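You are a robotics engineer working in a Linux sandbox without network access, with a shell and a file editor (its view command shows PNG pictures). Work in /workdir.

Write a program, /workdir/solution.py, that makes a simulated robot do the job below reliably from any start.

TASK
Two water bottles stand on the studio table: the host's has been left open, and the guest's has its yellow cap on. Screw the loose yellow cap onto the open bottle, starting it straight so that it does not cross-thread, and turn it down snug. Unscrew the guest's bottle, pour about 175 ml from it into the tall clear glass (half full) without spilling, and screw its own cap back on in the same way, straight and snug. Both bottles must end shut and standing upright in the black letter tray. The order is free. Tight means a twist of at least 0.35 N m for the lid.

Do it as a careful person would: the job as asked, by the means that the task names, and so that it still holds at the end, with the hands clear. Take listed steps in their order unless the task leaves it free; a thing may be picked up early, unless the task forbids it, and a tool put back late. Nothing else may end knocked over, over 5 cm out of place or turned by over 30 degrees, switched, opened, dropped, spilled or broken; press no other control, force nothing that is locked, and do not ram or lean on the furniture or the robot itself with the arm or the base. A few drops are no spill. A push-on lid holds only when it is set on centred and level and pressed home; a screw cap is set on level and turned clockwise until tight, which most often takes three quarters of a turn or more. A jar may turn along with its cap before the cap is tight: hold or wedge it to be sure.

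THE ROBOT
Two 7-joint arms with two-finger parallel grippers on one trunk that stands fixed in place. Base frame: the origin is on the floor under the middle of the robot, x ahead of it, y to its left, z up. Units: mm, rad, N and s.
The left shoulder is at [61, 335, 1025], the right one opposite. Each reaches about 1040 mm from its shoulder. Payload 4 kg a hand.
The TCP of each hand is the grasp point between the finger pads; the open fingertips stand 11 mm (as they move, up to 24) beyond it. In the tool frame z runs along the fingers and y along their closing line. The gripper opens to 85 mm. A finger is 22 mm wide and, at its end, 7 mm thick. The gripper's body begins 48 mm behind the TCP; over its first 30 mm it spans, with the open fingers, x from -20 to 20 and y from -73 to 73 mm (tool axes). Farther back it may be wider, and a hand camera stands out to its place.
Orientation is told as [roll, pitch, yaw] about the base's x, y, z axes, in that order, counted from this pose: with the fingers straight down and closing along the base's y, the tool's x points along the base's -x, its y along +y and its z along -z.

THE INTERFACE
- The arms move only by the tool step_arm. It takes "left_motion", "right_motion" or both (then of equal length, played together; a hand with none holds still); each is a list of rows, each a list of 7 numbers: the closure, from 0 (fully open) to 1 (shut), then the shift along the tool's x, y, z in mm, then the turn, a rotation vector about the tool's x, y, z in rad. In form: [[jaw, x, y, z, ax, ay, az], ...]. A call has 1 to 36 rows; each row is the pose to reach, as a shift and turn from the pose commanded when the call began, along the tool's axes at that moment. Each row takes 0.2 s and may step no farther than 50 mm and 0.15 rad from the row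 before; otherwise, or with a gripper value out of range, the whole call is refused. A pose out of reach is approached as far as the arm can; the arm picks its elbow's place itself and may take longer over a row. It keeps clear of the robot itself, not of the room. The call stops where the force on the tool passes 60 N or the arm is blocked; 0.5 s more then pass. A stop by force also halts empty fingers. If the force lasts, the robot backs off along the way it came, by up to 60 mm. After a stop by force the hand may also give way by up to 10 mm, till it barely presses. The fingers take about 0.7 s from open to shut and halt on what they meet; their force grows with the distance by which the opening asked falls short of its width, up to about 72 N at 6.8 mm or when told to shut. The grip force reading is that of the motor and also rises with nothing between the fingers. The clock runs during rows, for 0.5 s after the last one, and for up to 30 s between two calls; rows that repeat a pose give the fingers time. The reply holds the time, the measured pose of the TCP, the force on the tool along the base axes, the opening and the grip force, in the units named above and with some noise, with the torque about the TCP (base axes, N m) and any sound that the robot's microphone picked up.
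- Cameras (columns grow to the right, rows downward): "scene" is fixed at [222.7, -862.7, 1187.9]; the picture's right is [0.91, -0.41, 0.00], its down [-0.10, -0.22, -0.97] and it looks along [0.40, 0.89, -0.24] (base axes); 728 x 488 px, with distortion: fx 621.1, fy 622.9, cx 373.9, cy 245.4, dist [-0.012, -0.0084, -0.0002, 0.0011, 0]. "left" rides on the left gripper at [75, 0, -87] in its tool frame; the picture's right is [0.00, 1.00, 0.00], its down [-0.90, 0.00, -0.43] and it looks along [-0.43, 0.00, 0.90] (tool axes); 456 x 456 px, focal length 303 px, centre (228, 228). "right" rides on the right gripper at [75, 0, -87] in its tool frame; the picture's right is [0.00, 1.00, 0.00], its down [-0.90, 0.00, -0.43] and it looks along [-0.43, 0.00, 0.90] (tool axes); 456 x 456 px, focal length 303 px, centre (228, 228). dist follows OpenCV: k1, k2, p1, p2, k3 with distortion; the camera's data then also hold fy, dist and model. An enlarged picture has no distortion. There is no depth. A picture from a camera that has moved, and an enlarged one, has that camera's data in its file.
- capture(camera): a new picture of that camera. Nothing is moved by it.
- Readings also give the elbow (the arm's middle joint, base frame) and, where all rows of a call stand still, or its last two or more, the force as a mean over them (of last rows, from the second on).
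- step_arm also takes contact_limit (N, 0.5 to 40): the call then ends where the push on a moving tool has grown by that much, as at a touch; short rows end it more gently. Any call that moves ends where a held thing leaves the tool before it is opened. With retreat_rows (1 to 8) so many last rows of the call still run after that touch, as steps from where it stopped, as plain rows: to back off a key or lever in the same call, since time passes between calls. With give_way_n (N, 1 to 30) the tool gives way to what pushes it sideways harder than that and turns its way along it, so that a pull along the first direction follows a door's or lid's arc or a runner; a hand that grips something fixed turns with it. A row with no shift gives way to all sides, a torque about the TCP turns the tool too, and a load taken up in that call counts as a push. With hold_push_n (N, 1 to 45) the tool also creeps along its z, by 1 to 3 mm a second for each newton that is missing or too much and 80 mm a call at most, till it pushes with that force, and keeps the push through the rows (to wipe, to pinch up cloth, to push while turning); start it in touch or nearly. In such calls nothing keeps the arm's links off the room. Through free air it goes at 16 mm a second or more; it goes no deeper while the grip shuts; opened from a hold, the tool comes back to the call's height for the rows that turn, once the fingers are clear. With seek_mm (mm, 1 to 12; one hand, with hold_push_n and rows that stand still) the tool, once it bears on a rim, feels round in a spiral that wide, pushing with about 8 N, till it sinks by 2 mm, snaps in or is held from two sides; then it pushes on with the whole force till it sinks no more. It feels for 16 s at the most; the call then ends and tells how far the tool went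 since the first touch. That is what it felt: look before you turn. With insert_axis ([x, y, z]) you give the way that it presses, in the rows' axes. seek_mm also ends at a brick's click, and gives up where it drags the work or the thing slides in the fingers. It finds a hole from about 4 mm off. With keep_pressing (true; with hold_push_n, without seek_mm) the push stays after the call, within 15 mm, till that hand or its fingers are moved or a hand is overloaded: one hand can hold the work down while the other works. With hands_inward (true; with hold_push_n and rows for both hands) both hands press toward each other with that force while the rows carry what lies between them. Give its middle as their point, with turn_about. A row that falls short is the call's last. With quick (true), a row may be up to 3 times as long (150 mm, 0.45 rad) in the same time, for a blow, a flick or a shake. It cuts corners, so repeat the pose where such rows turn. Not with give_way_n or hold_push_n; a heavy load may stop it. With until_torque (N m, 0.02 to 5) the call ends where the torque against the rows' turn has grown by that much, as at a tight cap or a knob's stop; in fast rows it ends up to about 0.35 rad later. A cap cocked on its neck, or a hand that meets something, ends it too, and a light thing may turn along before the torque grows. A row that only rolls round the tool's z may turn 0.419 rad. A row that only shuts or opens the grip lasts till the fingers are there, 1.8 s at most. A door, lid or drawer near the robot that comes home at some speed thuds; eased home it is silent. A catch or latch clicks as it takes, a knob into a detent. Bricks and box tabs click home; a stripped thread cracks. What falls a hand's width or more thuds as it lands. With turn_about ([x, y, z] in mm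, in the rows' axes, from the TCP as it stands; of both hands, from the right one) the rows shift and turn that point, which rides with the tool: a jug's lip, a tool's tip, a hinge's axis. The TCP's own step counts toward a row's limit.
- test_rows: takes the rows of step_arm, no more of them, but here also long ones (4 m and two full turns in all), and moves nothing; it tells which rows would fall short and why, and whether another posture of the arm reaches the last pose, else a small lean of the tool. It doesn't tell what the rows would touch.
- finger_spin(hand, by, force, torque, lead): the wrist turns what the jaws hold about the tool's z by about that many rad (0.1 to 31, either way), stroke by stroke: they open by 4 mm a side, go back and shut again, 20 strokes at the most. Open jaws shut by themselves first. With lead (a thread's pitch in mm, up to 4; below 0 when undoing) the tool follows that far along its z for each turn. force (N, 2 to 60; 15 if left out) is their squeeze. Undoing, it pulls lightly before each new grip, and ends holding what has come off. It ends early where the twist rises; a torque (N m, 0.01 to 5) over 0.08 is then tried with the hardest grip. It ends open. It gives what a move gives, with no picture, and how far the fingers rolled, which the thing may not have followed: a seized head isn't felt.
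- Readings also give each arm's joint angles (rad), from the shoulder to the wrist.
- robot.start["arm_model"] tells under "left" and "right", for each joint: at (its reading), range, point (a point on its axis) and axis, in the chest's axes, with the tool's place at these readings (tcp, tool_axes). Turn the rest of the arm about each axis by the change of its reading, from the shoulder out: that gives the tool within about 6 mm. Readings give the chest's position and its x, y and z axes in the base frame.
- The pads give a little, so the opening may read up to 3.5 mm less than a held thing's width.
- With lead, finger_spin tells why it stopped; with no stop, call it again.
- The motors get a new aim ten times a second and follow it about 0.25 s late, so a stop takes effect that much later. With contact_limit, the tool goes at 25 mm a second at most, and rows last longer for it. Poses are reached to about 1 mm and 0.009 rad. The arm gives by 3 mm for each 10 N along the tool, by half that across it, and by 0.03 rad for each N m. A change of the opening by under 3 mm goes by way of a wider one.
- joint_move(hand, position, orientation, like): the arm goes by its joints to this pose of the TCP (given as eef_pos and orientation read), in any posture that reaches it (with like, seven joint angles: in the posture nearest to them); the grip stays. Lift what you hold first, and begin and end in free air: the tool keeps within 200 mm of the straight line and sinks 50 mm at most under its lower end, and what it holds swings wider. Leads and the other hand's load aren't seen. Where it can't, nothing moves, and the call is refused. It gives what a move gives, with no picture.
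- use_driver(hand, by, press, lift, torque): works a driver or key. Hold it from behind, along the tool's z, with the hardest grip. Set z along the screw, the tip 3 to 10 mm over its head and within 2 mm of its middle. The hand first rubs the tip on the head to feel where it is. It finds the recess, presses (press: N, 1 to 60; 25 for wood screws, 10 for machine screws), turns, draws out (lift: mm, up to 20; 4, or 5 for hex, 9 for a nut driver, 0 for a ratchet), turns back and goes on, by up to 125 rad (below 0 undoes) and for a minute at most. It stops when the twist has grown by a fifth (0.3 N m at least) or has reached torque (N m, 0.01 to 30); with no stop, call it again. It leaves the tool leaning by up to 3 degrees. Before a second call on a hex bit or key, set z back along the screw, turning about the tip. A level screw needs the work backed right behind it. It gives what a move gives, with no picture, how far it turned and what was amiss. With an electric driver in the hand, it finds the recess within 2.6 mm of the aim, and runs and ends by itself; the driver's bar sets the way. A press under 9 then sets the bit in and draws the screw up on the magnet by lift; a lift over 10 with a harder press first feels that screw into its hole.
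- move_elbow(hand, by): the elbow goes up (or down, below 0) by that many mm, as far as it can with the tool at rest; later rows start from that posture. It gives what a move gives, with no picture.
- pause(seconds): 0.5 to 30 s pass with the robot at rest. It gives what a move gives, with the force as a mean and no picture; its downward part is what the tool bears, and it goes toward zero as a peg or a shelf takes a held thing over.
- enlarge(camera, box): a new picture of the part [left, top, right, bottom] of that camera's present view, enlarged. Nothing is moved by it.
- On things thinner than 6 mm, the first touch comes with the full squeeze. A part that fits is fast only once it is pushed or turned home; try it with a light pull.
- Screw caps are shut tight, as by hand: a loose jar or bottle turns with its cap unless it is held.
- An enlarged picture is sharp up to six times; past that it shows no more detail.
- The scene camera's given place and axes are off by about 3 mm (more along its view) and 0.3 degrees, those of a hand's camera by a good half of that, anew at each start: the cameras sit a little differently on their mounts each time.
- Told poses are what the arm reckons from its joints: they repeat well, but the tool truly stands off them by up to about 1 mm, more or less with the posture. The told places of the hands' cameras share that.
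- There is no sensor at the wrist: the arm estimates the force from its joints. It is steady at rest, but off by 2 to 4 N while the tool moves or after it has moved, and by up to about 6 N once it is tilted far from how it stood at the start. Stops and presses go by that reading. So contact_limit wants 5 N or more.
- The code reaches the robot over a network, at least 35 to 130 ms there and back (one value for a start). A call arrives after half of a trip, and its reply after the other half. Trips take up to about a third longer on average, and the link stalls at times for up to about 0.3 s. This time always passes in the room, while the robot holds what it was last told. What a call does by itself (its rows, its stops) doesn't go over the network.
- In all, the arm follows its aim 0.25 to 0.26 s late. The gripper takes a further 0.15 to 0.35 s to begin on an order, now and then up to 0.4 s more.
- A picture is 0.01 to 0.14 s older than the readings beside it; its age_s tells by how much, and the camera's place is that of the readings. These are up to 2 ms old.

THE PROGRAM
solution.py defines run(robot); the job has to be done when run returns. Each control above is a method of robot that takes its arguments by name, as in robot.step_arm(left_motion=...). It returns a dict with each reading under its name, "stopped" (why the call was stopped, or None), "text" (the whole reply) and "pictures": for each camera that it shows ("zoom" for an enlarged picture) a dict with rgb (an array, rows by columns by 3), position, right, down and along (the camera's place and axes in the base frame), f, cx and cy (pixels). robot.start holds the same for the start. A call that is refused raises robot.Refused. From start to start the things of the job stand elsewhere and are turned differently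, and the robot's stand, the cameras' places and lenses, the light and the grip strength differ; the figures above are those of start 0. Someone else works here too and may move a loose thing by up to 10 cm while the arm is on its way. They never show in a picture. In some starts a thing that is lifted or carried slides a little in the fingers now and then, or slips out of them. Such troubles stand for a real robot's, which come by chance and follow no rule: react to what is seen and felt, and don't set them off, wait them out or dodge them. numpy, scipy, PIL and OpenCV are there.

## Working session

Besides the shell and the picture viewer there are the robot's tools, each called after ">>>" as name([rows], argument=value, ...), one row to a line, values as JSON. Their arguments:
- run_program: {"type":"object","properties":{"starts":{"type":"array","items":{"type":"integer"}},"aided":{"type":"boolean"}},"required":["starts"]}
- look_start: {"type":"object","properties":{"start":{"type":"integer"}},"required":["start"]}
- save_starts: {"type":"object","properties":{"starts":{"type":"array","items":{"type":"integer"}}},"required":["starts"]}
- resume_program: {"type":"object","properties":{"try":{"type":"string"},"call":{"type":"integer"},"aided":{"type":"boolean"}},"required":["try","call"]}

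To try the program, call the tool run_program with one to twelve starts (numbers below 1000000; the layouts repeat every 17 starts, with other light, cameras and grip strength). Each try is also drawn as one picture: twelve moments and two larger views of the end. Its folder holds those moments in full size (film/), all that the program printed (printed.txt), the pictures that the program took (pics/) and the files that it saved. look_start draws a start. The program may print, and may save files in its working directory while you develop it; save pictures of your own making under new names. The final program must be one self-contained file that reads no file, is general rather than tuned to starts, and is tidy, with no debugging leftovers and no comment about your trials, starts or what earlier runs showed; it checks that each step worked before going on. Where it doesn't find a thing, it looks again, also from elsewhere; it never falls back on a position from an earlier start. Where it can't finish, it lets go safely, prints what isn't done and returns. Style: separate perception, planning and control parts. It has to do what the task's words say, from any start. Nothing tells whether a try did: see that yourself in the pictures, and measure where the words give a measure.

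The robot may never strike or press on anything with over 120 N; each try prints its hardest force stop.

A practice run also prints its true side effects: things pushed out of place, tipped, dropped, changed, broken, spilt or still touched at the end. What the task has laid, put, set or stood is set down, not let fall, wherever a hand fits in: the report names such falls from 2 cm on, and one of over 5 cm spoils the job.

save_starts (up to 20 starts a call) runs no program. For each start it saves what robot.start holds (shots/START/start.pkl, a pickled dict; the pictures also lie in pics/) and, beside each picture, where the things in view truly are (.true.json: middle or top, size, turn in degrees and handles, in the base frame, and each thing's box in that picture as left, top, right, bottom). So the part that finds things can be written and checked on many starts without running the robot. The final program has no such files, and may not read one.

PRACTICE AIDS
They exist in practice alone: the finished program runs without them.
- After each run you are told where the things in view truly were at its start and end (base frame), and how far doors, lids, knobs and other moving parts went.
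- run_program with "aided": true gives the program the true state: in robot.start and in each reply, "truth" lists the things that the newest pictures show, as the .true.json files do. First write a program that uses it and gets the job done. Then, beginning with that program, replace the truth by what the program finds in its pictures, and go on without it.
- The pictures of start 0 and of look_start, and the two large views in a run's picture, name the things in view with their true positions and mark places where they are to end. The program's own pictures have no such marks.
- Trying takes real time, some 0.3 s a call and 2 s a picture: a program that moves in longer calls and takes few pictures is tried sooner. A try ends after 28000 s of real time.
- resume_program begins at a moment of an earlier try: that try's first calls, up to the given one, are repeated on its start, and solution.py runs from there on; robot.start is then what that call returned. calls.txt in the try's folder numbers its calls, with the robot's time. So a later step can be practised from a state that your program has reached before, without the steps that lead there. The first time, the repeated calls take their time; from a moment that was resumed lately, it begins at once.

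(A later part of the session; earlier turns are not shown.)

```bash
cd /workdir; wc -l src/*; cat src/p0*.py; cat src/p4*.py
```

```text
   70 src/p0_head.py
   64 src/p1_view.py
  173 src/p2_yellow.py
  197 src/p3_edges.py
  301 src/p4_plan.py
  313 src/p5_hand.py
  665 src/p6_job.py
 1783 total
"""Cap the host's bottle, pour the guest half a glass and leave both bottles shut in the tray.

The left hand holds, carries and pours; the right hand works the caps and watches the glass.
Lengths are in mm and angles in rad, in the robot's base frame unless a name says otherwise.
"""
from dataclasses import dataclass
from functools import cached_property
from itertools import product

import cv2
import numpy as np
from scipy.ndimage import gaussian_filter, gaussian_filter1d, maximum_filter
from scipy.optimize import least_squares
from scipy.spatial.transform import Rotation

deg = np.radians
UP = np.array([0.0, 0.0, 1.0])

# Sizes of the things; heights count from a thing's foot.
TABLE = 750.0
TRAY_FLOOR = TABLE + 4.0
TRAY_HALF = np.array([127.5, 172.5])
TRAY_WALL = 65.0
BOTTLE_RADIUS = 32.0
BOTTLE_HEIGHT = 216.0
MOUTH_HEIGHT = 213.0
MOUTH_RADIUS = 11.0
CAP_SEAT = 203.0
CAP_RADIUS = 15.65
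CAP_HEIGHT = 13.0
GLASS_RADIUS = 31.5
GLASS_BORE = 29.3
GLASS_HEIGHT = 150.0
GLASS_FLOOR = 13.0

# Outlines of the yellow parts, as (radius, height) circles.
CAP = ((CAP_RADIUS, 0.0), (CAP_RADIUS, 10.5), (14.3, CAP_HEIGHT))
OPEN_NECK = ((15.8, 197.3), (15.8, 201.5))
SHUT_NECK = OPEN_NECK + tuple((r, CAP_SEAT + z) for r, z in CAP)
THREAD = ((14.6, 202.5), (14.6, MOUTH_HEIGHT + 0.5))


class Trouble(Exception):
    """A step did not work and could not be put right."""


def unit(v):
    return np.asarray(v, float) / np.linalg.norm(v)


def heading(yaw):
    return np.array([np.cos(yaw), np.sin(yaw), 0.0])


def turn(axis, angle):
    return Rotation.from_rotvec(np.asarray(axis, float) * angle).as_matrix()


def at_height(point, z):
    return np.array([point[0], point[1], z], float)


def gap(a, b):
    """Horizontal distance between two points."""
    return float(np.hypot(a[0] - b[0], a[1] - b[1]))


def circle(count):
    angles = np.linspace(0, 2 * np.pi, count, endpoint=False)
    return np.column_stack([np.cos(angles), np.sin(angles), np.zeros(count)])


# ---------------------------------------------------------------- planning

SHOULDERS = {"left": np.array([61.0, 335.0, 1025.0]), "right": np.array([61.0, -335.0, 1025.0])}
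UPPER_ARM, FOREARM, HAND_LENGTH = 420.8, 314.3, 309.5
JOINT_LIMITS = np.array([3.05, 2.2, 3.05, 2.53, 3.05, 2.04, 3.05])

SAFE_HEIGHT = 1100.0
BODY_GRIP = 115.0       # TCP over the bottle's foot when the body is held
CAP_GRIP = 26.0         # TCP over the cap's lower edge when the cap is held
HOVER = 70.0            # how far above a grip from the top the hand looks
STAND_OFF = 75.0        # how far behind a grip from the side the hand looks
HOLD_PITCH = deg(12)
FINGERTIP = 24.0        # how far the nearly shut fingers reach beyond the TCP
LOW_CARRY = TABLE + 35
HIGH_CARRY = TABLE + TRAY_WALL + 22
POUR_CARRY = TABLE + GLASS_HEIGHT + 25
READY_TILT = deg(55)    # no water runs yet
MOST_TILT = deg(86)
POUR_LEVEL = GLASS_FLOOR + 175e3 / (np.pi * GLASS_BORE ** 2)
# The tilt of a full bottle in degrees, and the level in the glass at which it stops running.
POUR_CURVE = np.array([(68, 13), (74, 25), (77, 35), (80, 51), (82, 64), (84, 81), (86, 100)])


def side_frame(yaw, pitch):
    """Tool axes with the fingers toward `yaw` and `pitch` below level, the camera on top."""
    along = np.cos(pitch) * heading(yaw) - np.sin(pitch) * UP
    across = heading(yaw - np.pi / 2)
    return np.column_stack([np.cross(across, along), across, along])


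def top_frame(yaw):
    return side_frame(yaw, np.pi / 2)


def upright(yaw):
    """Axes of an upright thing that share their y with a hand that heads toward `yaw`."""
    return turn(UP, yaw + np.pi)


def bearing(start, end):
    return float(np.arctan2(end[1] - start[1], end[0] - start[0]))


def wrap(angle):
    return (angle + np.pi) % (2 * np.pi) - np.pi


def posture(side, position, frame):
    """Joint angles that reach a pose with the elbow up."""
    arm = position - HAND_LENGTH * frame[:, 2] - SHOULDERS[side]
    swing = np.arctan2(arm[1], arm[0])
    bend = np.arccos(np.clip((arm @ arm - UPPER_ARM ** 2 - FOREARM ** 2)
                             / (2 * UPPER_ARM * FOREARM), -1, 1))
    lift = (np.arctan2(np.hypot(*arm[:2]), arm[2])
            - np.arctan2(FOREARM * np.sin(bend), UPPER_ARM + FOREARM * np.cos(bend)))
    wrist = (turn(UP, swing) @ turn([0, 1, 0], lift + bend)).T @ frame @ np.diag([-1, -1, 1])
    twist, flex = np.arctan2(wrist[1, 2], wrist[0, 2]), np.arccos(np.clip(wrist[2, 2], -1, 1))
    roll = np.arctan2(wrist[2, 1], -wrist[2, 0])
    if abs(twist) > np.pi / 2 or (side == "left" and frame[2, 2] > -0.4):
        twist, flex, roll = wrap(twist + np.pi), -flex, wrap(roll + np.pi)
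    sign = 1 if side == "left" else -1
    return np.array([-sign * swing, lift, 0, bend, sign * twist, flex, sign * roll])


def slack(side, poses):
    """The least room that any joint has left in any of the poses."""
    angles = np.array([posture(side, *pose) for pose in poses])
    return min((JOINT_LIMITS - np.abs(angles)).min(), angles[:, 3].min() - 0.2)


def room(points, radii, obstacles):
    """The least horizontal distance between some discs and the bottles or glass at `obstacles`."""
    if not len(obstacles):
        return np.inf
    apart = np.linalg.norm(np.asarray(points)[:, None, :2] - np.array(obstacles)[:, :2], axis=2)
    return float((apart.min(1) - radii).min()) - BOTTLE_RADIUS


def hand_room(grip, yaw, obstacles, stand_off=0.0):
    """Room round the left hand, wrist and forearm when they hold a bottle from the side."""
    back = np.arange(0, HAND_LENGTH + stand_off, 20)
    hand = grip - back[:, None] * heading(yaw)
    forearm = hand[-1] + np.array([[40], [80], [120]]) * heading(bearing(hand[-1], SHOULDERS["left"]))
    radii = np.append(np.where(back < 100 + stand_off, 72, 52), [50, 45, 35])
    return room(np.vstack([hand, forearm]), radii, obstacles)


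def strain(joint_slack, free_room):
    """What a plan costs for coming near the joints' limits or other things; inf if it cannot go."""
    if joint_slack < 0.02 or free_room < 8:
        return np.inf
    return 4 * max(0, 1 - joint_slack / 0.3) ** 2 + 4 * max(0, 1 - free_room / 70) ** 2


def cheapest(options, what):
    cost, choice = min(options, key=lambda option: option[0], default=(np.inf, None))
    if cost == np.inf:
        raise Trouble(f"no way to {what}")
    return choice


def hold_poses(foot, yaw):
    """The left hand's poses above, before and round a bottle's body."""
    grip, frame = foot + BODY_GRIP * UP, side_frame(yaw, HOLD_PITCH)
    before = grip - STAND_OFF * heading(yaw) + 25 * UP
    return (at_height(before, SAFE_HEIGHT), frame), (before, frame), (grip, frame)


def hold_options(foot, obstacles):
    for yaw in deg(np.arange(-90, -19, 5)):
        poses = hold_poses(foot, yaw)
        level = (at_height(poses[1][0], 960), poses[1][1])
        cost = strain(slack("left", (*poses, level)), hand_room(foot, yaw, obstacles, STAND_OFF))
        yield cost + 0.3 * abs(yaw - bearing(SHOULDERS["left"], foot)), yaw


def plan_hold(foot, obstacles):
    """The heading from which the left hand best holds a bottle."""
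    return cheapest(hold_options(foot, obstacles), "hold the bottle")


def top_slack(side, foot, heights):
    frame = top_frame(bearing(SHOULDERS[side], foot))
    return slack(side, [(at_height(foot, z), frame) for z in heights])


def plan_spot(tray, wish, obstacles, lying):
    """A place in the tray, near `wish`, at which both hands can work on a bottle; and the heading."""
    options = []
    for x, y in product(range(-50, 51, 25), range(-100, 101, 25)):
        foot = tray.place(x, y)
        cost = strain(top_slack("right", foot, (980, SAFE_HEIGHT)), room([foot], 75, obstacles + lying))
        if cost < np.inf:
            hold, yaw = min(hold_options(foot, obstacles))
            options.append((cost + hold + gap((x, y), wish) / 60, (foot, yaw)))
    return cheapest(options, "work on the bottle in the tray")


def trace(corners, step):
    """Evenly spaced points along a line with corners."""
    corners = np.array(corners, float)
    ends = np.append(0, np.cumsum(np.linalg.norm(np.diff(corners, axis=0), axis=1)))
    along = np.linspace(0, ends[-1], int(ends[-1] / step) + 2)
    return np.column_stack([np.interp(along, ends, column) for column in corners.T])


def plan_route(start, goal, yaws, tray, obstacles, from_side):
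    """Corners of the way that a bottle's foot takes: as low as it can be, and on the robot's side."""
    far = max(start[0], goal[0]) + 10
    vias = product(np.arange(far, tray.centre[0] - 180, -30),
                   np.arange(min(start[1], goal[1]) - 30, max(start[1], goal[1]) + 60, 30))
    walls, options = tray.walls(), []
    for via in [[], *([at_height(point, TABLE)] for point in vias)]:
        corners = [at_height(point, TABLE) for point in (start, *via, goal)]
        points = trace(corners, 15)
        free, joints = room(points, BOTTLE_RADIUS, obstacles), 1.0
        if from_side:
            stages = list(zip(points, np.linspace(*yaws, len(points))))[::4]
            free = min(free, *(hand_room(point, yaw, obstacles) for point, yaw in stages))
            joints = slack("left", [hold_poses(at_height(point, HIGH_CARRY), yaw)[2]
                                    for point, yaw in stages])
        low = room(points, 0, walls) > 22
        length = sum(gap(a, b) for a, b in zip(corners, corners[1:]))
        options.append((strain(joints, free) + length / 100 + 2 * (not low),
                        [at_height(point, LOW_CARRY if low else HIGH_CARRY) for point in corners]))
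    return cheapest(options, "carry the bottle")


def cap_pick_options(foot, tray, obstacles):
    ahead = bearing(SHOULDERS["right"], foot)
    body = np.array([[0, 0, 0], [75, 0, 0], [-30, 0, 0], [0, 40, 0], [0, -40, 0]])
    fingers = np.array([[0, y, 0] for y in (-36, -18, 0, 18, 36)])
    for yaw in ahead + deg(np.arange(-150, 151, 15)):
        frame = turn(UP, yaw).T
        free = min(room(foot + body @ frame, np.array([46, 32, 32, 25, 25]), obstacles),
                   room(foot + fingers @ frame, 12 - BOTTLE_RADIUS, tray.walls()))
        yield strain(1, free + 6) + 0.2 * abs(yaw - ahead), yaw


def plan_cap_pick(foot, tray, obstacles):
    """The heading at which the right hand has most room round a cap that lies at `foot`."""
    return cheapest(cap_pick_options(foot, tray, obstacles), "reach the cap")


def plan_topple(foot, axis, tray, obstacles):
    """The way in which shut fingers push a cap over that stands on its edge."""
    def free(point):
        return min(room([point], 40, obstacles), room([point], 8 - BOTTLE_RADIUS, tray.walls()))

    return cheapest([(strain(1, free(foot - 26 * way)), way) for way in (axis, -axis)], "topple the cap")


def quarter_turn(centre, yaw, ends_flat):
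    """Poses that roll a cap by a quarter turn round its `centre`, the fingertips clear of the table."""
    held = np.array([-6.5 if ends_flat else 5.5, 0.0, FINGERTIP - 2.5])
    frames = [side_frame(yaw, pitch) for pitch in deg(np.linspace(125, 35, 16))]
    return [(centre - frame @ held, frame) for frame in frames]


def plan_turn_over(place, tray, obstacles):
    """The heading at which the right hand has most room to turn a cap over at `place`."""
    options = []
    for yaw in deg(np.arange(20, 111, 10)):
        low = place + np.array([[-80], [0], [60], [120]]) * heading(yaw)
        free = min(room(low, 50, obstacles), room(low, 25 - BOTTLE_RADIUS, tray.walls()))
        options.append((strain(slack("right", quarter_turn(place, yaw, True)), free), yaw))
    return cheapest(options, "turn the cap over")


def pour_pose(load, glass, yaw, tilt):
    """The hand's pose that tilts its bottle over the glass with the lip as low as is safe."""
    forward = heading(yaw + np.pi / 2)
    profile = trace([(MOUTH_RADIUS, MOUTH_HEIGHT), (14, 211), (17, 196), (14, 188),
                     (BOTTLE_RADIUS, 128), (BOTTLE_RADIUS, 0)], 2)
    out, up = (profile - profile[0]).T
    angle = max(tilt, READY_TILT)
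    ahead = 3 + out * np.cos(angle) + up * np.sin(angle)
    drop = out * np.sin(angle) - up * np.cos(angle)
    near_rim = np.minimum(ahead + GLASS_RADIUS + 7, 0) * 4
    lip_z = max((drop + near_rim).max() + TABLE + GLASS_HEIGHT + 9, drop.max() + HIGH_CARRY - 5)
    lip = load.foot + load.axes @ [0, -MOUTH_RADIUS, MOUTH_HEIGHT]

    def frame(angle):
        return turn(heading(yaw), -angle) @ upright(yaw) @ load.axes.T

    position = at_height(glass + 3 * forward, lip_z) - frame(angle) @ lip
    early = max(0.0, 1 - tilt / READY_TILT)
    position[2] += early * (POUR_CARRY - (frame(0) @ load.foot)[2] - position[2])
    return position, frame(tilt)


def flight_options(start, goal, obstacles):
    """Ways between two (foot, heading) stages for a bottle that is held high from the side."""
    for share, turned, out in product((0.5, 0.0, 1.0), (0.5, 0.0, 1.0), (0, 30, 60)):
        via = (start[0] + share * (goal[0] - start[0]) + [out, 0, 0],
               start[1] + turned * (goal[1] - start[1]))
        stages = [(a[0] + k * (b[0] - a[0]), a[1] + k * (b[1] - a[1]))
                  for a, b in ((start, via), (via, goal)) for k in (0.2, 0.4, 0.6, 0.8, 1.0)]
        joints = slack("left", [hold_poses(*stage)[2] for stage in stages[:-1]])
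        free = room([foot for foot, _ in stages], BOTTLE_RADIUS, obstacles)
        yield strain(joints, free) + out / 60 + abs(share - turned), (via, goal)


def plan_flight(start, goal, obstacles):
    return cheapest(flight_options(start, goal, obstacles), "carry the bottle across")


def plan_pour(load, glass, start, obstacles):
    """The stages that bring a bottle beside the glass; the last has the heading at which to pour."""
    options = []
    for yaw in deg(np.arange(-115, -24, 5)):
        poses = [pour_pose(load, glass, yaw, tilt) for tilt in np.linspace(0, MOST_TILT, 7)]
        position, frame = poses[0]
        body = glass - np.array([[60], [120], [180]]) * heading(yaw + np.pi / 2)
        free = min(room(body, BOTTLE_RADIUS, obstacles), hand_room(position, yaw, obstacles))
        cost = strain(slack("left", poses), free) + abs(yaw - deg(-65))
        if cost < np.inf:
            ways = flight_options(start, (position + frame @ load.foot, yaw), obstacles)
            options += [(cost + way, stages) for way, stages in ways]
    return cheapest(options, "pour")


def tilt_for(level):
    return deg(np.interp(level, *POUR_CURVE.T[::-1]))


def level_at(tilt):
    return np.interp(np.degrees(tilt), *POUR_CURVE.T)


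def aim(position, target, above_axis=0.0):
    """A pose from which the hand's camera shows a target, that angle above its picture's middle."""
    yaw, pitch = bearing(position, target), 0.0
    for _ in range(3):
        eye = position + side_frame(yaw, pitch) @ CAMERA_PLACE
        pitch = np.arctan2(eye[2] - target[2], gap(eye, target)) - CAMERA_DIP + above_axis
    return position, side_frame(yaw, pitch)


def glass_watch_pose(glass, spot, tray):
    """Where the right hand watches the glass, past the cap that it holds and clear of the left."""
    x = min(glass[0] + 60, tray.centre[0] + 70)
    return aim(np.array([x, spot[1] - 210, SAFE_HEIGHT]), glass + GLASS_HEIGHT / 2 * UP, deg(14))


def lookouts(side):
    """Poses from which a hand's camera sees its half of the table; the later ones are spares."""
    sign = 1 if side == "left" else -1
    places = [(370, 130, -10, 55), (370, 420, 0, 55), (330, 280, 0, 45), (400, 620, 5, 55),
              (480, 400, 0, 65), (480, 130, -10, 65)]
    return [(np.array([x, sign * y, 1190.0]), side_frame(sign * deg(yaw), deg(pitch)))
            for x, y, yaw, pitch in places]


def rest_pose(side, tray):
    """A pose out of the other hand's way; the right hand has the tray in view from there."""
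    if side == "left":
        return np.array([330.0, 520.0, 1230.0]), side_frame(0, deg(55))
    return aim(np.array([320.0, -300.0, 1290.0]), tray.centre, deg(17))
```

```bash
cd /workdir; cat src/p5*.py
```

```text
# ---------------------------------------------------------------- control

OPEN, ROUND_BODY, ROUND_CAP, LOOSE_ON_CAP, SHUT = 0.0, 0.1, 0.42, 0.53, 0.97
ON_BODY, ON_CAP, HARD_ON_CAP = 0.39, 0.71, 0.73
BODY_WIDTHS, CAP_WIDTHS = (54.5, 66.0), (28.5, 35.0)
BETWEEN_PADS = np.array([1, 0, 1])     # the tool's axes along which a held thing can slide
MOST_LEAN = deg(10)
REFERENCE = np.diag([-1.0, 1.0, -1.0])


@dataclass(eq=False)
class Thing:
    """A cap or a bottle, known by its yellow part, and where it last stood."""
    name: str
    shape: tuple
    foot: np.ndarray = None
    lost: bool = False          # it may have fallen since it was last gripped
    axis: np.ndarray = None     # how it lies, if it is a cap that has fallen


@dataclass
class Load:
    """How a held thing sits in the hand, in the tool's axes."""
    thing: Thing
    by_body: bool
    yaw: float                  # the hand's heading when it gripped
    foot: np.ndarray
    axes: np.ndarray
    misfit: np.ndarray = 0.0    # how far its yellow part looks off when it is in its place
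    slid: np.ndarray = 0.0
    lean: float = 0.0

    @property
    def shape(self):
        return OPEN_NECK if self.by_body else self.thing.shape

    def has_slid(self, distance):
        return np.linalg.norm(self.slid) > distance

    def follow(self, shift):
        """Account for a shift of the yellow part: a body slides along itself and swings about the grip."""
        self.slid = self.slid + shift
        if not self.by_body:
            self.foot = self.foot + shift
            return
        across, _, along = shift @ self.axes
        lean = np.clip(self.lean + across / (shape_middle(OPEN_NECK) - BODY_GRIP), -MOST_LEAN, MOST_LEAN)
        swing = turn(self.axes[:, 1], lean - self.lean)
        self.foot = swing @ (self.foot + along * self.axes[:, 2])
        self.axes, self.lean = swing @ self.axes, lean


def ease(rows):
    """Shares of a way that starts and ends slowly and is nowhere faster than one of `rows` rows."""
    count = int(rows * np.pi / 2) + 1
    return (1 - np.cos(np.pi * np.arange(1, count + 1) / count)) / 2


class Hand:
    """One arm with its gripper and camera."""

    def __init__(self, robot, side, readings):
        self.robot, self.side, self.readings = robot, side, readings
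        self.jaw = OPEN
        self.load = None
        self.at_rest = False
        self.eye = Eye(robot, self)

    def read(self, name):
        return np.array(self.readings[f"{self.side}_{name}"], float)

    @property
    def position(self):
        return self.read("eef_pos")

    @property
    def frame(self):
        return Rotation.from_euler("xyz", self.read("orientation")).as_matrix() @ REFERENCE

    @property
    def yaw(self):
        return wrap(bearing((0, 0), self.frame[:, 1]) + np.pi / 2)

    @property
    def sideways(self):
        return self.frame[2, 2] > -0.5

    # Moving

    def call(self, control, **arguments):
        """Use a control of the robot; returns why it stopped early, or None."""
        reply = getattr(self.robot, control)(**arguments)
        self.readings.update(reply)
        self.at_rest = control == "pause"
        if self.load and self.read("grip_force") < 8:
            thing = self.load.thing
            thing.foot, thing.lost, self.load = at_height(self.load_foot, TABLE), True, None
            raise Trouble(f"the {thing.name} slipped out of the {self.side} hand")
        return reply["stopped"]

    def pause(self, seconds):
        self.call("pause", seconds=seconds)

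    def settle(self):
        if not self.at_rest:
            self.pause(0.5)

    def play(self, poses, **options):
        """Pass through poses, one to a row; returns why the hand stopped early, or None."""
        position, frame = self.position, self.frame
        for first in range(0, len(poses), 36):
            rows, spin = [], np.zeros(3)
            for target, axes in poses[first:first + 36]:
                short = Rotation.from_matrix(frame.T @ axes).as_rotvec()
                long = short - 2 * np.pi * short / max(np.linalg.norm(short), 1e-9)
                spin = min(short, long, key=lambda way: np.linalg.norm(way - spin))
                rows.append([self.jaw, *map(float, frame.T @ (target - position)), *map(float, spin)])
            stopped = self.call("step_arm", **{f"{self.side}_motion": rows}, **options)
            if stopped:
                return stopped
            position, frame = target, axes
        return None

    def check_arrival(self, position, stopped):
        if stopped or np.linalg.norm(self.position - position) > 8:
            raise Trouble(f"the {self.side} hand did not get through: {stopped or 'out of reach'}")

    def follow(self, poses):
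        """Pass through poses, which has to bring the hand to the last one."""
        self.check_arrival(poses[-1][0], self.play(poses))

    def line(self, position, frame, step, eased=True):
        """Poses on the straight way to a pose."""
        start, axes = self.position, self.frame
        spin = Rotation.from_matrix(axes.T @ frame).as_rotvec()
        rows = max(np.linalg.norm(position - start) / step, np.linalg.norm(spin) / 0.14)
        shares = ease(rows) if eased else np.linspace(0, 1, int(rows) + 2)[1:]
        return [(start + share * (position - start), axes @ turn(spin, share)) for share in shares]

    def go(self, position, frame=None):
        frame = self.frame if frame is None else frame
        self.follow(self.line(position, frame, 25 if self.load else 45))

    def go_exactly(self, position, frame):
        for _ in range(3):
            self.go(position, frame)
            if gap(self.position, position) < 0.4:
                return

    def try_swing(self, position, frame):
        angles = Rotation.from_matrix(frame @ REFERENCE).as_euler("xyz")
        try:
            stopped = self.call("joint_move", hand=self.side, position=position.tolist(),
                                orientation=angles.tolist(),
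                                like=posture(self.side, position, frame).tolist())
        except self.robot.Refused:
            return False
        self.check_arrival(position, stopped)
        return True

    def swing(self, position, frame):
        """Go to a pose high above the table, if possible by the joints and with the elbow up."""
        if self.try_swing(position, frame):
            return
        between = at_height((self.position + position) / 2, SAFE_HEIGHT + 40)
        plain = side_frame(bearing(SHOULDERS[self.side], between), deg(75))
        if not (self.try_swing(between, plain) and self.try_swing(position, frame)):
            self.go(position, frame)

    def feel(self, position, frame=None, step=1.5, limit=6):
        """Move gently toward a pose; returns whether the hand met something on the way."""
        frame = self.frame if frame is None else frame
        return bool(self.play(self.line(position, frame, step, eased=False), contact_limit=limit))

    def creep(self, position, frame):
        """Move to a pose beside or round a thing, where nothing should be met."""
        if self.feel(position, frame, 5, 9) and self.feel(position, frame, 2, 9):
            raise Trouble(f"the {self.side} hand met something on its way in")

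    def roll_poses(self, angle, step, rise=0.0):
        """Poses that turn the hand anticlockwise, seen from above, about the thing that it holds."""
        position, frame = self.position, self.frame
        pivot = self.load_foot if self.load else position
        turns = np.linspace(0, angle, int(abs(angle) / step) + 2)[1:]
        return [(pivot + turn(UP, a) @ (position - pivot) + rise * a * UP, turn(UP, a) @ frame)
                for a in turns]

    def withdraw(self):
        """Rise clear of everything, first opening and backing off if nothing is held."""
        if not self.load and self.sideways and self.position[2] < SAFE_HEIGHT - 20:
            self.release(OPEN)
            self.go(self.position - STAND_OFF * heading(self.yaw))
        elif not self.load and self.jaw > LOOSE_ON_CAP:
            self.release(LOOSE_ON_CAP)
        if self.position[2] < SAFE_HEIGHT - 5:
            self.go(at_height(self.position, SAFE_HEIGHT))

    # Gripping

    def set_jaw(self, jaw):
        if jaw != self.jaw:
            self.jaw = jaw
            self.play([(self.position, self.frame)])

    def release(self, jaw):
        self.load = None
        self.set_jaw(jaw)

    def take(self, thing, jaw):
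        """Grip a thing that stands upright between the fingers."""
        self.set_jaw(jaw)
        self.pause(0.5)
        width, (least, most) = self.read("grip_width"), BODY_WIDTHS if self.sideways else CAP_WIDTHS
        if not least < width < most or self.read("grip_force") < 12:
            raise Trouble(f"the {self.side} hand did not get hold of the {thing.name}")
        foot, thing.lost = self.frame.T @ (thing.foot - self.position) * BETWEEN_PADS, False
        self.load = Load(thing, self.sideways, self.yaw, foot, self.frame.T @ upright(self.yaw))

    @property
    def load_foot(self):
        return self.position + self.frame @ self.load.foot

    @property
    def load_axis(self):
        return self.frame @ self.load.axes[:, 2]

    def sight_load(self):
        """How far the held thing's yellow part looks off its known place; a bottle's body gives."""
        load = self.load
        squash = min(1.0, self.read("grip_width") / (2 * BOTTLE_RADIUS - 1)) if load.by_body else 1.0
        known = load.foot + load.misfit
        view = self.eye.close_in_hand(known + shape_middle(load.shape) * load.axes[:, 2], 64)
        seen = view and fit_held(view, load.shape, known, load.axes * [1, squash, 1])
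        if seen is None:
            load.thing.lost = True
            raise Trouble(f"the {load.thing.name} is not to be seen in the {self.side} hand")
        return seen - known

    def learn_load(self):
        """See where a cap sits in the fingers, or how a bottle looks that has not yet been lifted."""
        if self.load.shape is CAP:
            self.load.foot += self.sight_load() * BETWEEN_PADS
        else:
            self.load.misfit = self.sight_load()

    def check_load(self):
        """Look at the held thing and note how it has slid; returns whether it has."""
        load = self.load
        shift = self.sight_load() * BETWEEN_PADS
        doubt = 0.7 if load.shape is CAP else (3.0, 3.0, 6.0 if load.by_body else 3.0)
        if np.linalg.norm(shift / doubt) < 1:
            return False
        print(f"The {load.thing.name} has slid by {np.linalg.norm(shift):.1f} mm.")
        load.follow(shift)
        return True

    # Carrying

    def pose_for(self, foot, yaw):
        """The pose that puts the held thing upright with its foot at `foot`."""
        frame = upright(yaw) @ self.load.axes.T
        return foot - frame @ self.load.foot, frame

    def carry(self, corners, yaw=None):
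        """Take the held thing's foot along a line with corners, turning to `yaw` on the way."""
        points, start = trace([self.load_foot, *corners], 1), self.yaw
        change = 0.0 if yaw is None else wrap(yaw - start)
        if self.load_axis[2] < np.cos(deg(2)):
            self.go(*self.pose_for(points[0], start))
        self.follow([self.pose_for(points[round(share * (len(points) - 1))], start + share * change)
                     for share in ease(max(len(points) / 22, abs(change) / 0.1))])

    def fly(self, stages):
        for foot, yaw in stages:
            self.carry([foot], yaw)

    def set_down(self, foot):
        """Lower the held thing until it stands at `foot`."""
        self.carry([foot + 25 * UP])
        self.check_load()
        self.carry([foot + 7 * UP])
        for _ in range(3):
            if self.feel(*self.pose_for(foot - 9 * UP, self.yaw)) and self.load_foot[2] < foot[2] + 5:
                self.load.thing.foot = at_height(self.load_foot, foot[2])
                return
        raise Trouble(f"the {self.load.thing.name} did not come to stand")

    def roll_over(self, place, yaw):
        """Turn a cap over that lies flat between the open fingers: onto its edge, then onto its face."""
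        for start, end in ((CAP_HEIGHT / 2, CAP_RADIUS), (CAP_RADIUS, CAP_HEIGHT / 2)):
            lying, raised, pressed = (quarter_turn(place + height * UP, yaw, end < start)
                                      for height in (start, 32, end - 7))
            self.go(lying[0][0] + 4 * UP, lying[0][1])
            self.creep(*lying[0])
            self.set_jaw(ON_CAP)
            self.go(*raised[0])
            self.follow(raised[1:])
            if not self.feel(*pressed[-1]):
                raise Trouble("the cap did not come down on the table")
            self.set_jaw(LOOSE_ON_CAP)
            self.follow(quarter_turn(place + (end + 5) * UP, yaw, end < start)[:5:-1])

    def feel_down(self, floor):
        """Lower the held thing by touch alone, however it may hang, and let go of it."""
        goal = self.position + (floor - 9 - self.load_foot[2]) * UP
        if self.feel(goal, step=3):
            self.feel(goal, step=1)
        if self.load_foot[2] > floor + 45:
            raise Trouble(f"something is in the way of the {self.load.thing.name}")
        self.load.thing.foot = at_height(self.load_foot, floor)
        self.release(OPEN if self.sideways else ROUND_CAP)
```

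```bash
cd /workdir; cat src/p6*.py | head -400
```

```text
SURVEY_AREA = ((250.0, -650.0), (880.0, 720.0))
THREAD_LEAD = 4.0 / (2 * np.pi)
HALF_ROLL = 2.6     # how far the right wrist rolls to either side
SNUG, TIGHT_ENOUGH = 0.56, 0.42     # N m: the twist aimed at, and the least that is accepted
ATTEMPTS = 5


class Job:
    """What is known of the table, and the steps of the job."""

    def __init__(self, robot):
        readings = dict(robot.start)
        self.mishaps = (Trouble, robot.Refused)
        self.left, self.right = (Hand(robot, side, readings) for side in ("left", "right"))
        self.host = Thing("host's bottle", OPEN_NECK)
        self.guest = Thing("guest's bottle", SHUT_NECK)
        self.caps = {self.host: Thing("host's cap", CAP), self.guest: Thing("guest's cap", CAP)}
        self.tray = self.glass = self.cap_place = None
        self.served = self.calibrated = False
        self.snug = {self.guest}

    # Finding things

    def floor_at(self, point):
        return TRAY_FLOOR if self.tray and self.tray.contains(point) else TABLE

    def obstacles(self, *apart_from):
        standing = [b.foot for b in (self.host, self.guest) if b not in apart_from]
        return [foot for foot in (*standing, self.glass) if foot is not None]

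    def in_tray(self, bottle):
        return self.tray.contains(bottle.foot, BOTTLE_RADIUS + 5)

    def rest(self, hand):
        pose = rest_pose(hand.side, self.tray)
        if np.linalg.norm(hand.position - pose[0]) > 10:
            hand.withdraw()
            hand.swing(*pose)

    def measure(self, hand, thing, place, is_new=False):
        """Note where exactly a thing stands that a hand sees at about `place`; returns whether it does."""
        place = at_height(place, self.floor_at(place))
        if thing.shape is CAP and thing.lost:
            foot, thing.axis = hand.eye.measure_fallen_cap(place) or (None, None)
        else:
            foot = hand.eye.measure(thing.shape, place, check_top=is_new)
        if foot is not None:
            thing.foot = at_height(foot, self.floor_at(foot))
        return foot is not None

    def spot(self, hand, thing, view=None):
        """Look for a thing from where the hand is, first at its last place; returns whether it is seen."""
        if thing.foot is not None and self.measure(hand, thing, thing.foot):
            return True
        places = yellow_candidates(view or hand.eye.wide(), thing.shape, TABLE)
        if thing.foot is not None:
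            places.sort(key=lambda place: gap(place, thing.foot))
        others = [b.foot for b in (self.host, self.guest) if b is not thing and b.foot is not None]
        places = [place for place in places if room([place], 0, others) > 5]
        return any(self.measure(hand, thing, place, is_new=True) for place in places[:3])

    def look_round(self, thing):
        """Take both hands from lookout to lookout until one of them sees a thing."""
        self.put_back()
        hands = (self.left, self.right) if thing.foot[1] > 0 else (self.right, self.left)
        for hand in hands:
            self.rest(hand)
        for hand in hands:
            for pose in lookouts(hand.side):
                hand.swing(*pose)
                if self.spot(hand, thing):
                    self.rest(hand)
                    return
            self.rest(hand)
        raise Trouble(f"the {thing.name} is nowhere to be seen")

    def home_in(self, hand, thing, pose_over):
        """Bring a hand over a thing until a look from there finds it where it was expected."""
        for _ in range(5):
            expected = thing.foot
            hand.swing(*pose_over(expected))
            if not self.spot(hand, thing):
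                self.look_round(thing)
            elif gap(thing.foot, expected) < 12:
                return
            print(f"The {thing.name} is {gap(thing.foot, expected):.0f} mm from where it was.")
        raise Trouble(f"the {thing.name} does not stay in its place")

    def survey(self):
        """Find the bottles, the loose cap, the tray and the glass."""
        things, views = (self.host, self.guest, self.caps[self.host]), []
        for index in range(len(lookouts("left"))):
            for hand in (self.left, self.right):
                (hand.go if index else hand.swing)(*lookouts(hand.side)[index])
                views.append(hand.eye.wide())
                for thing in things:
                    if thing.foot is None:
                        self.spot(hand, thing, views[-1])
            if index == 0:
                continue
            if self.tray is None:
                self.tray = locate_tray(views, *SURVEY_AREA, deg(np.arange(-45, 45.1, 1.5)))
            if self.tray and all(thing.foot is not None for thing in things) and self.pick_glass(views):
                return
        raise Trouble("not everything that the job needs is in sight")

    def look_into(self, place, reach):
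        """Let the empty left hand look down into what may be the glass; returns whether it is."""
        if place[1] < 100:
            self.rest(self.right)
        self.left.swing(*aim(at_height(place - [70, 0, 0], SAFE_HEIGHT + 20), place + GLASS_HEIGHT * UP))
        foot = self.left.eye.measure_glass(place, reach)
        if foot is not None:
            self.glass = foot
        return foot is not None

    def pick_glass(self, views):
        """Try the places that look most like the glass in some views."""
        bottles = [self.host.foot, self.guest.foot]
        places = [foot for score, foot in glass_candidates(views, *SURVEY_AREA, 1.5)
                  if score > 0.15 and room([foot], 0, bottles) > 20 and not self.tray.contains(foot)]
        return any(self.look_into(place, 12) for place in places[:3])

    def find_glass(self):
        """Make sure of the glass's place with the empty left hand."""
        if self.look_into(self.glass, 25):
            return
        views = []
        for pose in lookouts("left"):
            self.left.swing(*pose)
            views.append(self.left.eye.wide())
            if len(views) > 1 and self.pick_glass(views):
                return
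        raise Trouble("the glass is nowhere to be seen")

    def check_tray(self):
        """Let the resting right hand look at the tray again; returns whether it has been moved."""
        old = self.tray
        tray = locate_tray([self.right.eye.wide()], old.centre[:2] - 350, old.centre[:2] + 350,
                           old.yaw + deg(np.arange(-30, 30.1, 1.5)))
        if tray and (gap(tray.centre, old.centre) > 12 or abs(tray.yaw - old.yaw) > deg(4)):
            print("The tray has been moved.")
            self.tray = tray
        return self.tray is not old

    # Holding and carrying bottles

    def hold(self, bottle):
        """Grip a standing bottle's body with the left hand."""
        hand = self.left
        hand.release(OPEN)
        self.home_in(hand, bottle, lambda foot: hold_poses(foot, plan_hold(foot, self.obstacles(bottle)))[0])
        hand.go(*hold_poses(bottle.foot, hand.yaw)[1])
        self.close_on(bottle)

    def close_on(self, bottle):
        """Centre the open left hand on the bottle that stands before or in it, and grip."""
        hand = self.left
        if not self.measure(hand, bottle, bottle.foot):
            raise Trouble(f"the {bottle.name} is not in front of the left hand")
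        hand.creep(*hold_poses(bottle.foot, hand.yaw)[2])
        hand.take(bottle, ON_BODY)
        hand.learn_load()

    def regrip(self, bottle):
        """Let a bottle that has just been set down find its own upright, and hold it again."""
        self.left.release(ROUND_BODY)
        self.left.pause(0.7)
        self.close_on(bottle)

    def hold_by_cap(self, bottle):
        """Grip a shut bottle's cap from above with the left hand."""
        hand, height = self.left, CAP_SEAT + CAP_GRIP - 2
        hand.release(ROUND_CAP)
        self.home_in(hand, bottle, lambda foot: (at_height(foot, SAFE_HEIGHT - 20), top_frame(0)))
        hand.go(bottle.foot + (height + 35) * UP, top_frame(0))
        if not self.measure(hand, bottle, bottle.foot):
            raise Trouble(f"the {bottle.name} is not under the left hand")
        hand.creep(bottle.foot + height * UP, top_frame(0))
        hand.take(bottle, HARD_ON_CAP)
        hand.learn_load()

    def lift(self, bottle):
        """Raise the held bottle a little and see that it has come along."""
        hand = self.left
        hand.carry([at_height(hand.load_foot, LOW_CARRY)])
        hand.check_load()
        if hand.load.has_slid(14 if hand.load.by_body else 6):
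            raise Trouble(f"the {bottle.name} is sliding out of the left hand")

    def carry_over(self, foot, yaw):
        """Bring the lifted bottle over a place, round or above whatever stands in the way."""
        hand, bottle = self.left, self.left.load.thing
        here, obstacles = hand.load_foot, self.obstacles(bottle)
        if here[2] > POUR_CARRY - 20:
            bottles = [place for place in obstacles if place is not self.glass]
            hand.fly(plan_flight((here, hand.yaw), (at_height(foot, POUR_CARRY), yaw), bottles))
            return
        route = plan_route(here, foot, (hand.yaw, yaw), self.tray, obstacles, hand.load.by_body)
        if abs(route[0][2] - here[2]) > 10:
            hand.carry(route[:1])
        hand.carry(route[1:], yaw)

    def put_in_tray(self, bottle):
        """Carry the lifted bottle to a place in the tray where both hands can work on it."""
        hand, wish = self.left, (50, -100) if bottle is self.host else (0, 60)
        fallen = [cap.foot for cap in self.caps.values() if cap.lost]
        for _ in range(3):
            foot, yaw = plan_spot(self.tray, wish, self.obstacles(bottle), fallen)
            self.carry_over(foot, yaw if hand.load.by_body else hand.yaw)
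            if not self.check_tray():
                hand.set_down(foot)
                return
        raise Trouble("the tray does not stay in its place")

    def hold_in_tray(self, bottle):
        """End with the bottle standing in the tray and the left hand round it."""
        hand = self.left
        if hand.load:
            return
        self.rest(self.right)
        self.check_tray()
        if bottle.lost:
            self.look_round(bottle)
        by_cap = top_slack("left", bottle.foot, (980, SAFE_HEIGHT - 20)) > 0.1
        if not self.in_tray(bottle) and bottle.shape is SHUT_NECK and by_cap:
            self.find_glass()
            self.hold_by_cap(bottle)
            self.lift(bottle)
            self.put_in_tray(bottle)
            hand.release(ROUND_CAP)
            hand.withdraw()
        if bottle is self.guest:
            self.find_glass()
        self.hold(bottle)
        if not self.in_tray(bottle):
            self.lift(bottle)
            self.put_in_tray(bottle)
            self.regrip(bottle)

    def put_back(self):
        """Stand what the left hand holds where it last stood, and let go."""
        hand = self.left
        if hand.load:
            foot = hand.load.thing.foot
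            if gap(hand.load_foot, foot) > 25:
                self.carry_over(foot, hand.load.yaw)
            hand.feel_down(foot[2])
        hand.withdraw()

    # Caps

    def measure_neck(self, bottle):
        """Where a bottle stands, as the right hand sees it from above."""
        foot = self.right.eye.measure(bottle.shape, bottle.foot)
        if foot is None:
            raise Trouble(f"the neck of the {bottle.name} cannot be made out")
        return foot

    def calibrate(self, bottle):
        """Find where the right camera truly sits, from two looks at a neck with the wrist rolled."""
        hand = self.right
        first, first_frame = self.measure_neck(bottle), hand.frame
        hand.follow(hand.roll_poses(-HALF_ROLL, 0.14))
        second = self.measure_neck(bottle)
        error = np.linalg.solve((first_frame - hand.frame)[:2, :2], (first - second)[:2])
        if np.linalg.norm(error) > 6:
            raise Trouble(f"two looks at the {bottle.name} do not agree")
        hand.eye.place -= [*error, bottle.foot[2] - (first[2] + second[2]) / 2]
        self.calibrated = True

    def come_over(self, cap):
        """Bring the right hand close above a lying cap and measure the cap from there."""
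        hand = self.right
        self.home_in(hand, cap, lambda foot: (
            at_height(foot, SAFE_HEIGHT), top_frame(plan_cap_pick(foot, self.tray, self.obstacles()))))
        hand.go(cap.foot + (CAP_GRIP + 45) * UP, top_frame(hand.yaw))
        if not self.measure(hand, cap, cap.foot):
            raise Trouble(f"the {cap.name} is not under the right hand")

    def grip_cap(self, cap):
        hand = self.right
        hand.creep(cap.foot + CAP_GRIP * UP, top_frame(hand.yaw))
        hand.take(cap, ON_CAP)

    def make_room(self, cap):
        """Move the bottle away that keeps the right hand from a fallen cap, if one does."""
        if min(cap_pick_options(cap.foot, self.tray, self.obstacles()))[0] < np.inf:
            return
        bottle = min((self.host, self.guest), key=lambda bottle: gap(bottle.foot, cap.foot))
        if gap(bottle.foot, cap.foot) < 115:
            self.rest(self.right)
            self.hold(bottle)
            self.lift(bottle)
            self.put_in_tray(bottle)
            self.put_back()
            self.rest(self.left)

    def topple(self, cap):
        """Push a cap over that stands on its edge under the right hand."""
        hand, way = self.right, plan_topple(cap.foot, cap.axis, self.tray, self.obstacles())
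        height = (FINGERTIP + CAP_RADIUS + 7) * UP
        hand.set_jaw(SHUT)
        hand.go(cap.foot - 26 * way + height + 20 * UP)
        hand.creep(cap.foot - 26 * way + height, hand.frame)
        hand.feel(cap.foot + 3 * way + height, step=2)
        hand.go(hand.position + 30 * UP)
        hand.release(ROUND_CAP)
        cap.foot = cap.foot + 20 * way

    def turn_over(self, cap):
        """Take a cap that lies upside down under the right hand to a free place, and turn it over there."""
        hand, yaw = self.right, plan_turn_over(self.cap_place, self.tray, self.obstacles())
        self.grip_cap(cap)
        self.lay_cap_down(yaw)
        cap.lost = True
        hand.roll_over(cap.foot, yaw)
        hand.release(ROUND_CAP)

    def retrieve(self, cap):
        """Find a cap that has fallen and get it to lie upright, with the right hand close above it."""
        hand = self.right
        self.put_back()
        self.rest(self.left)
        for _ in range(4):
            if not self.spot(hand, cap):
                self.look_round(cap)
            self.make_room(cap)
            self.come_over(cap)
            if cap.axis[2] > 0.5:
                return
            print(f"The {cap.name} does not lie upright.")
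            (self.turn_over if cap.axis[2] < -0.5 else self.topple)(cap)
            hand.withdraw()
        raise Trouble(f"the {cap.name} will not lie upright")

    def pick_cap(self, cap):
        """Pick a lying cap up with the right hand."""
        hand = self.right
        hand.release(ROUND_CAP)
        if cap.lost:
            self.retrieve(cap)
        else:
            self.come_over(cap)
            self.cap_place = cap.foot
        self.grip_cap(cap)
        hand.learn_load()
        hand.go(hand.position + 15 * UP)
        hand.check_load()
        if hand.load.has_slid(4):
            hand.feel_down(cap.foot[2])
            raise Trouble(f"the {cap.name} was sliding out of the right hand")
        hand.withdraw()

    def fetch_cap(self, bottle):
        """Get the held bottle's cap into the right hand, from its neck or from where it lies."""
        hand = self.right
        yaw = bearing(SHOULDERS["right"], bottle.foot) - HALF_ROLL * self.calibrated
        hand.release(ROUND_CAP)
        hand.swing(bottle.foot + (CAP_SEAT + CAP_GRIP + HOVER) * UP, top_frame(yaw))
        self.left.release(ROUND_BODY)
        capped = yellow_on_top(hand.eye.close(bottle.foot + MOUTH_HEIGHT * UP, 64), bottle.foot)
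        bottle.shape = SHUT_NECK if capped else OPEN_NECK
        if not self.calibrated:
            self.calibrate(bottle)
        bottle.foot = at_height(self.measure_neck(bottle), bottle.foot[2])
        self.left.take(bottle, ON_BODY)
        if capped:
            self.unscrew(bottle)
        else:
            hand.withdraw()
            self.pick_cap(self.caps[bottle])

    def grip_on_neck(self, bottle, roll, jaw):
        """Roll the opened right hand round the cap on a neck, and grip it level and centred."""
        hand, cap = self.right, self.caps[bottle]
        cap.foot = at_height(bottle.foot, hand.load_foot[2])
        hand.release(LOOSE_ON_CAP)
        hand.go(cap.foot + CAP_GRIP * UP, top_frame(hand.yaw))
        if roll:
            hand.follow(hand.roll_poses(roll, 0.14))
        hand.take(cap, jaw)

    def unscrew(self, bottle):
        """Take the cap off the held bottle with the right hand, which hovers over it."""
        hand, cap = self.right, self.caps[bottle]
        frame, cap.foot = top_frame(hand.yaw), bottle.foot + CAP_SEAT * UP
        hand.go(cap.foot + (CAP_GRIP + 20) * UP, frame)
        hand.creep(cap.foot + CAP_GRIP * UP, frame)
        hand.take(cap, HARD_ON_CAP)
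        self.snug.discard(bottle)
        bottle.shape = OPEN_NECK
        for _ in range(3):
            hand.follow(hand.roll_poses(0.4, 0.05, THREAD_LEAD))
            hand.follow(hand.roll_poses(2 * HALF_ROLL - 0.4, 0.14, THREAD_LEAD + 0.2))
            if not hand.feel(hand.position + 14 * UP, limit=8):
                break
            self.grip_on_neck(bottle, -2 * HALF_ROLL, HARD_ON_CAP)
```

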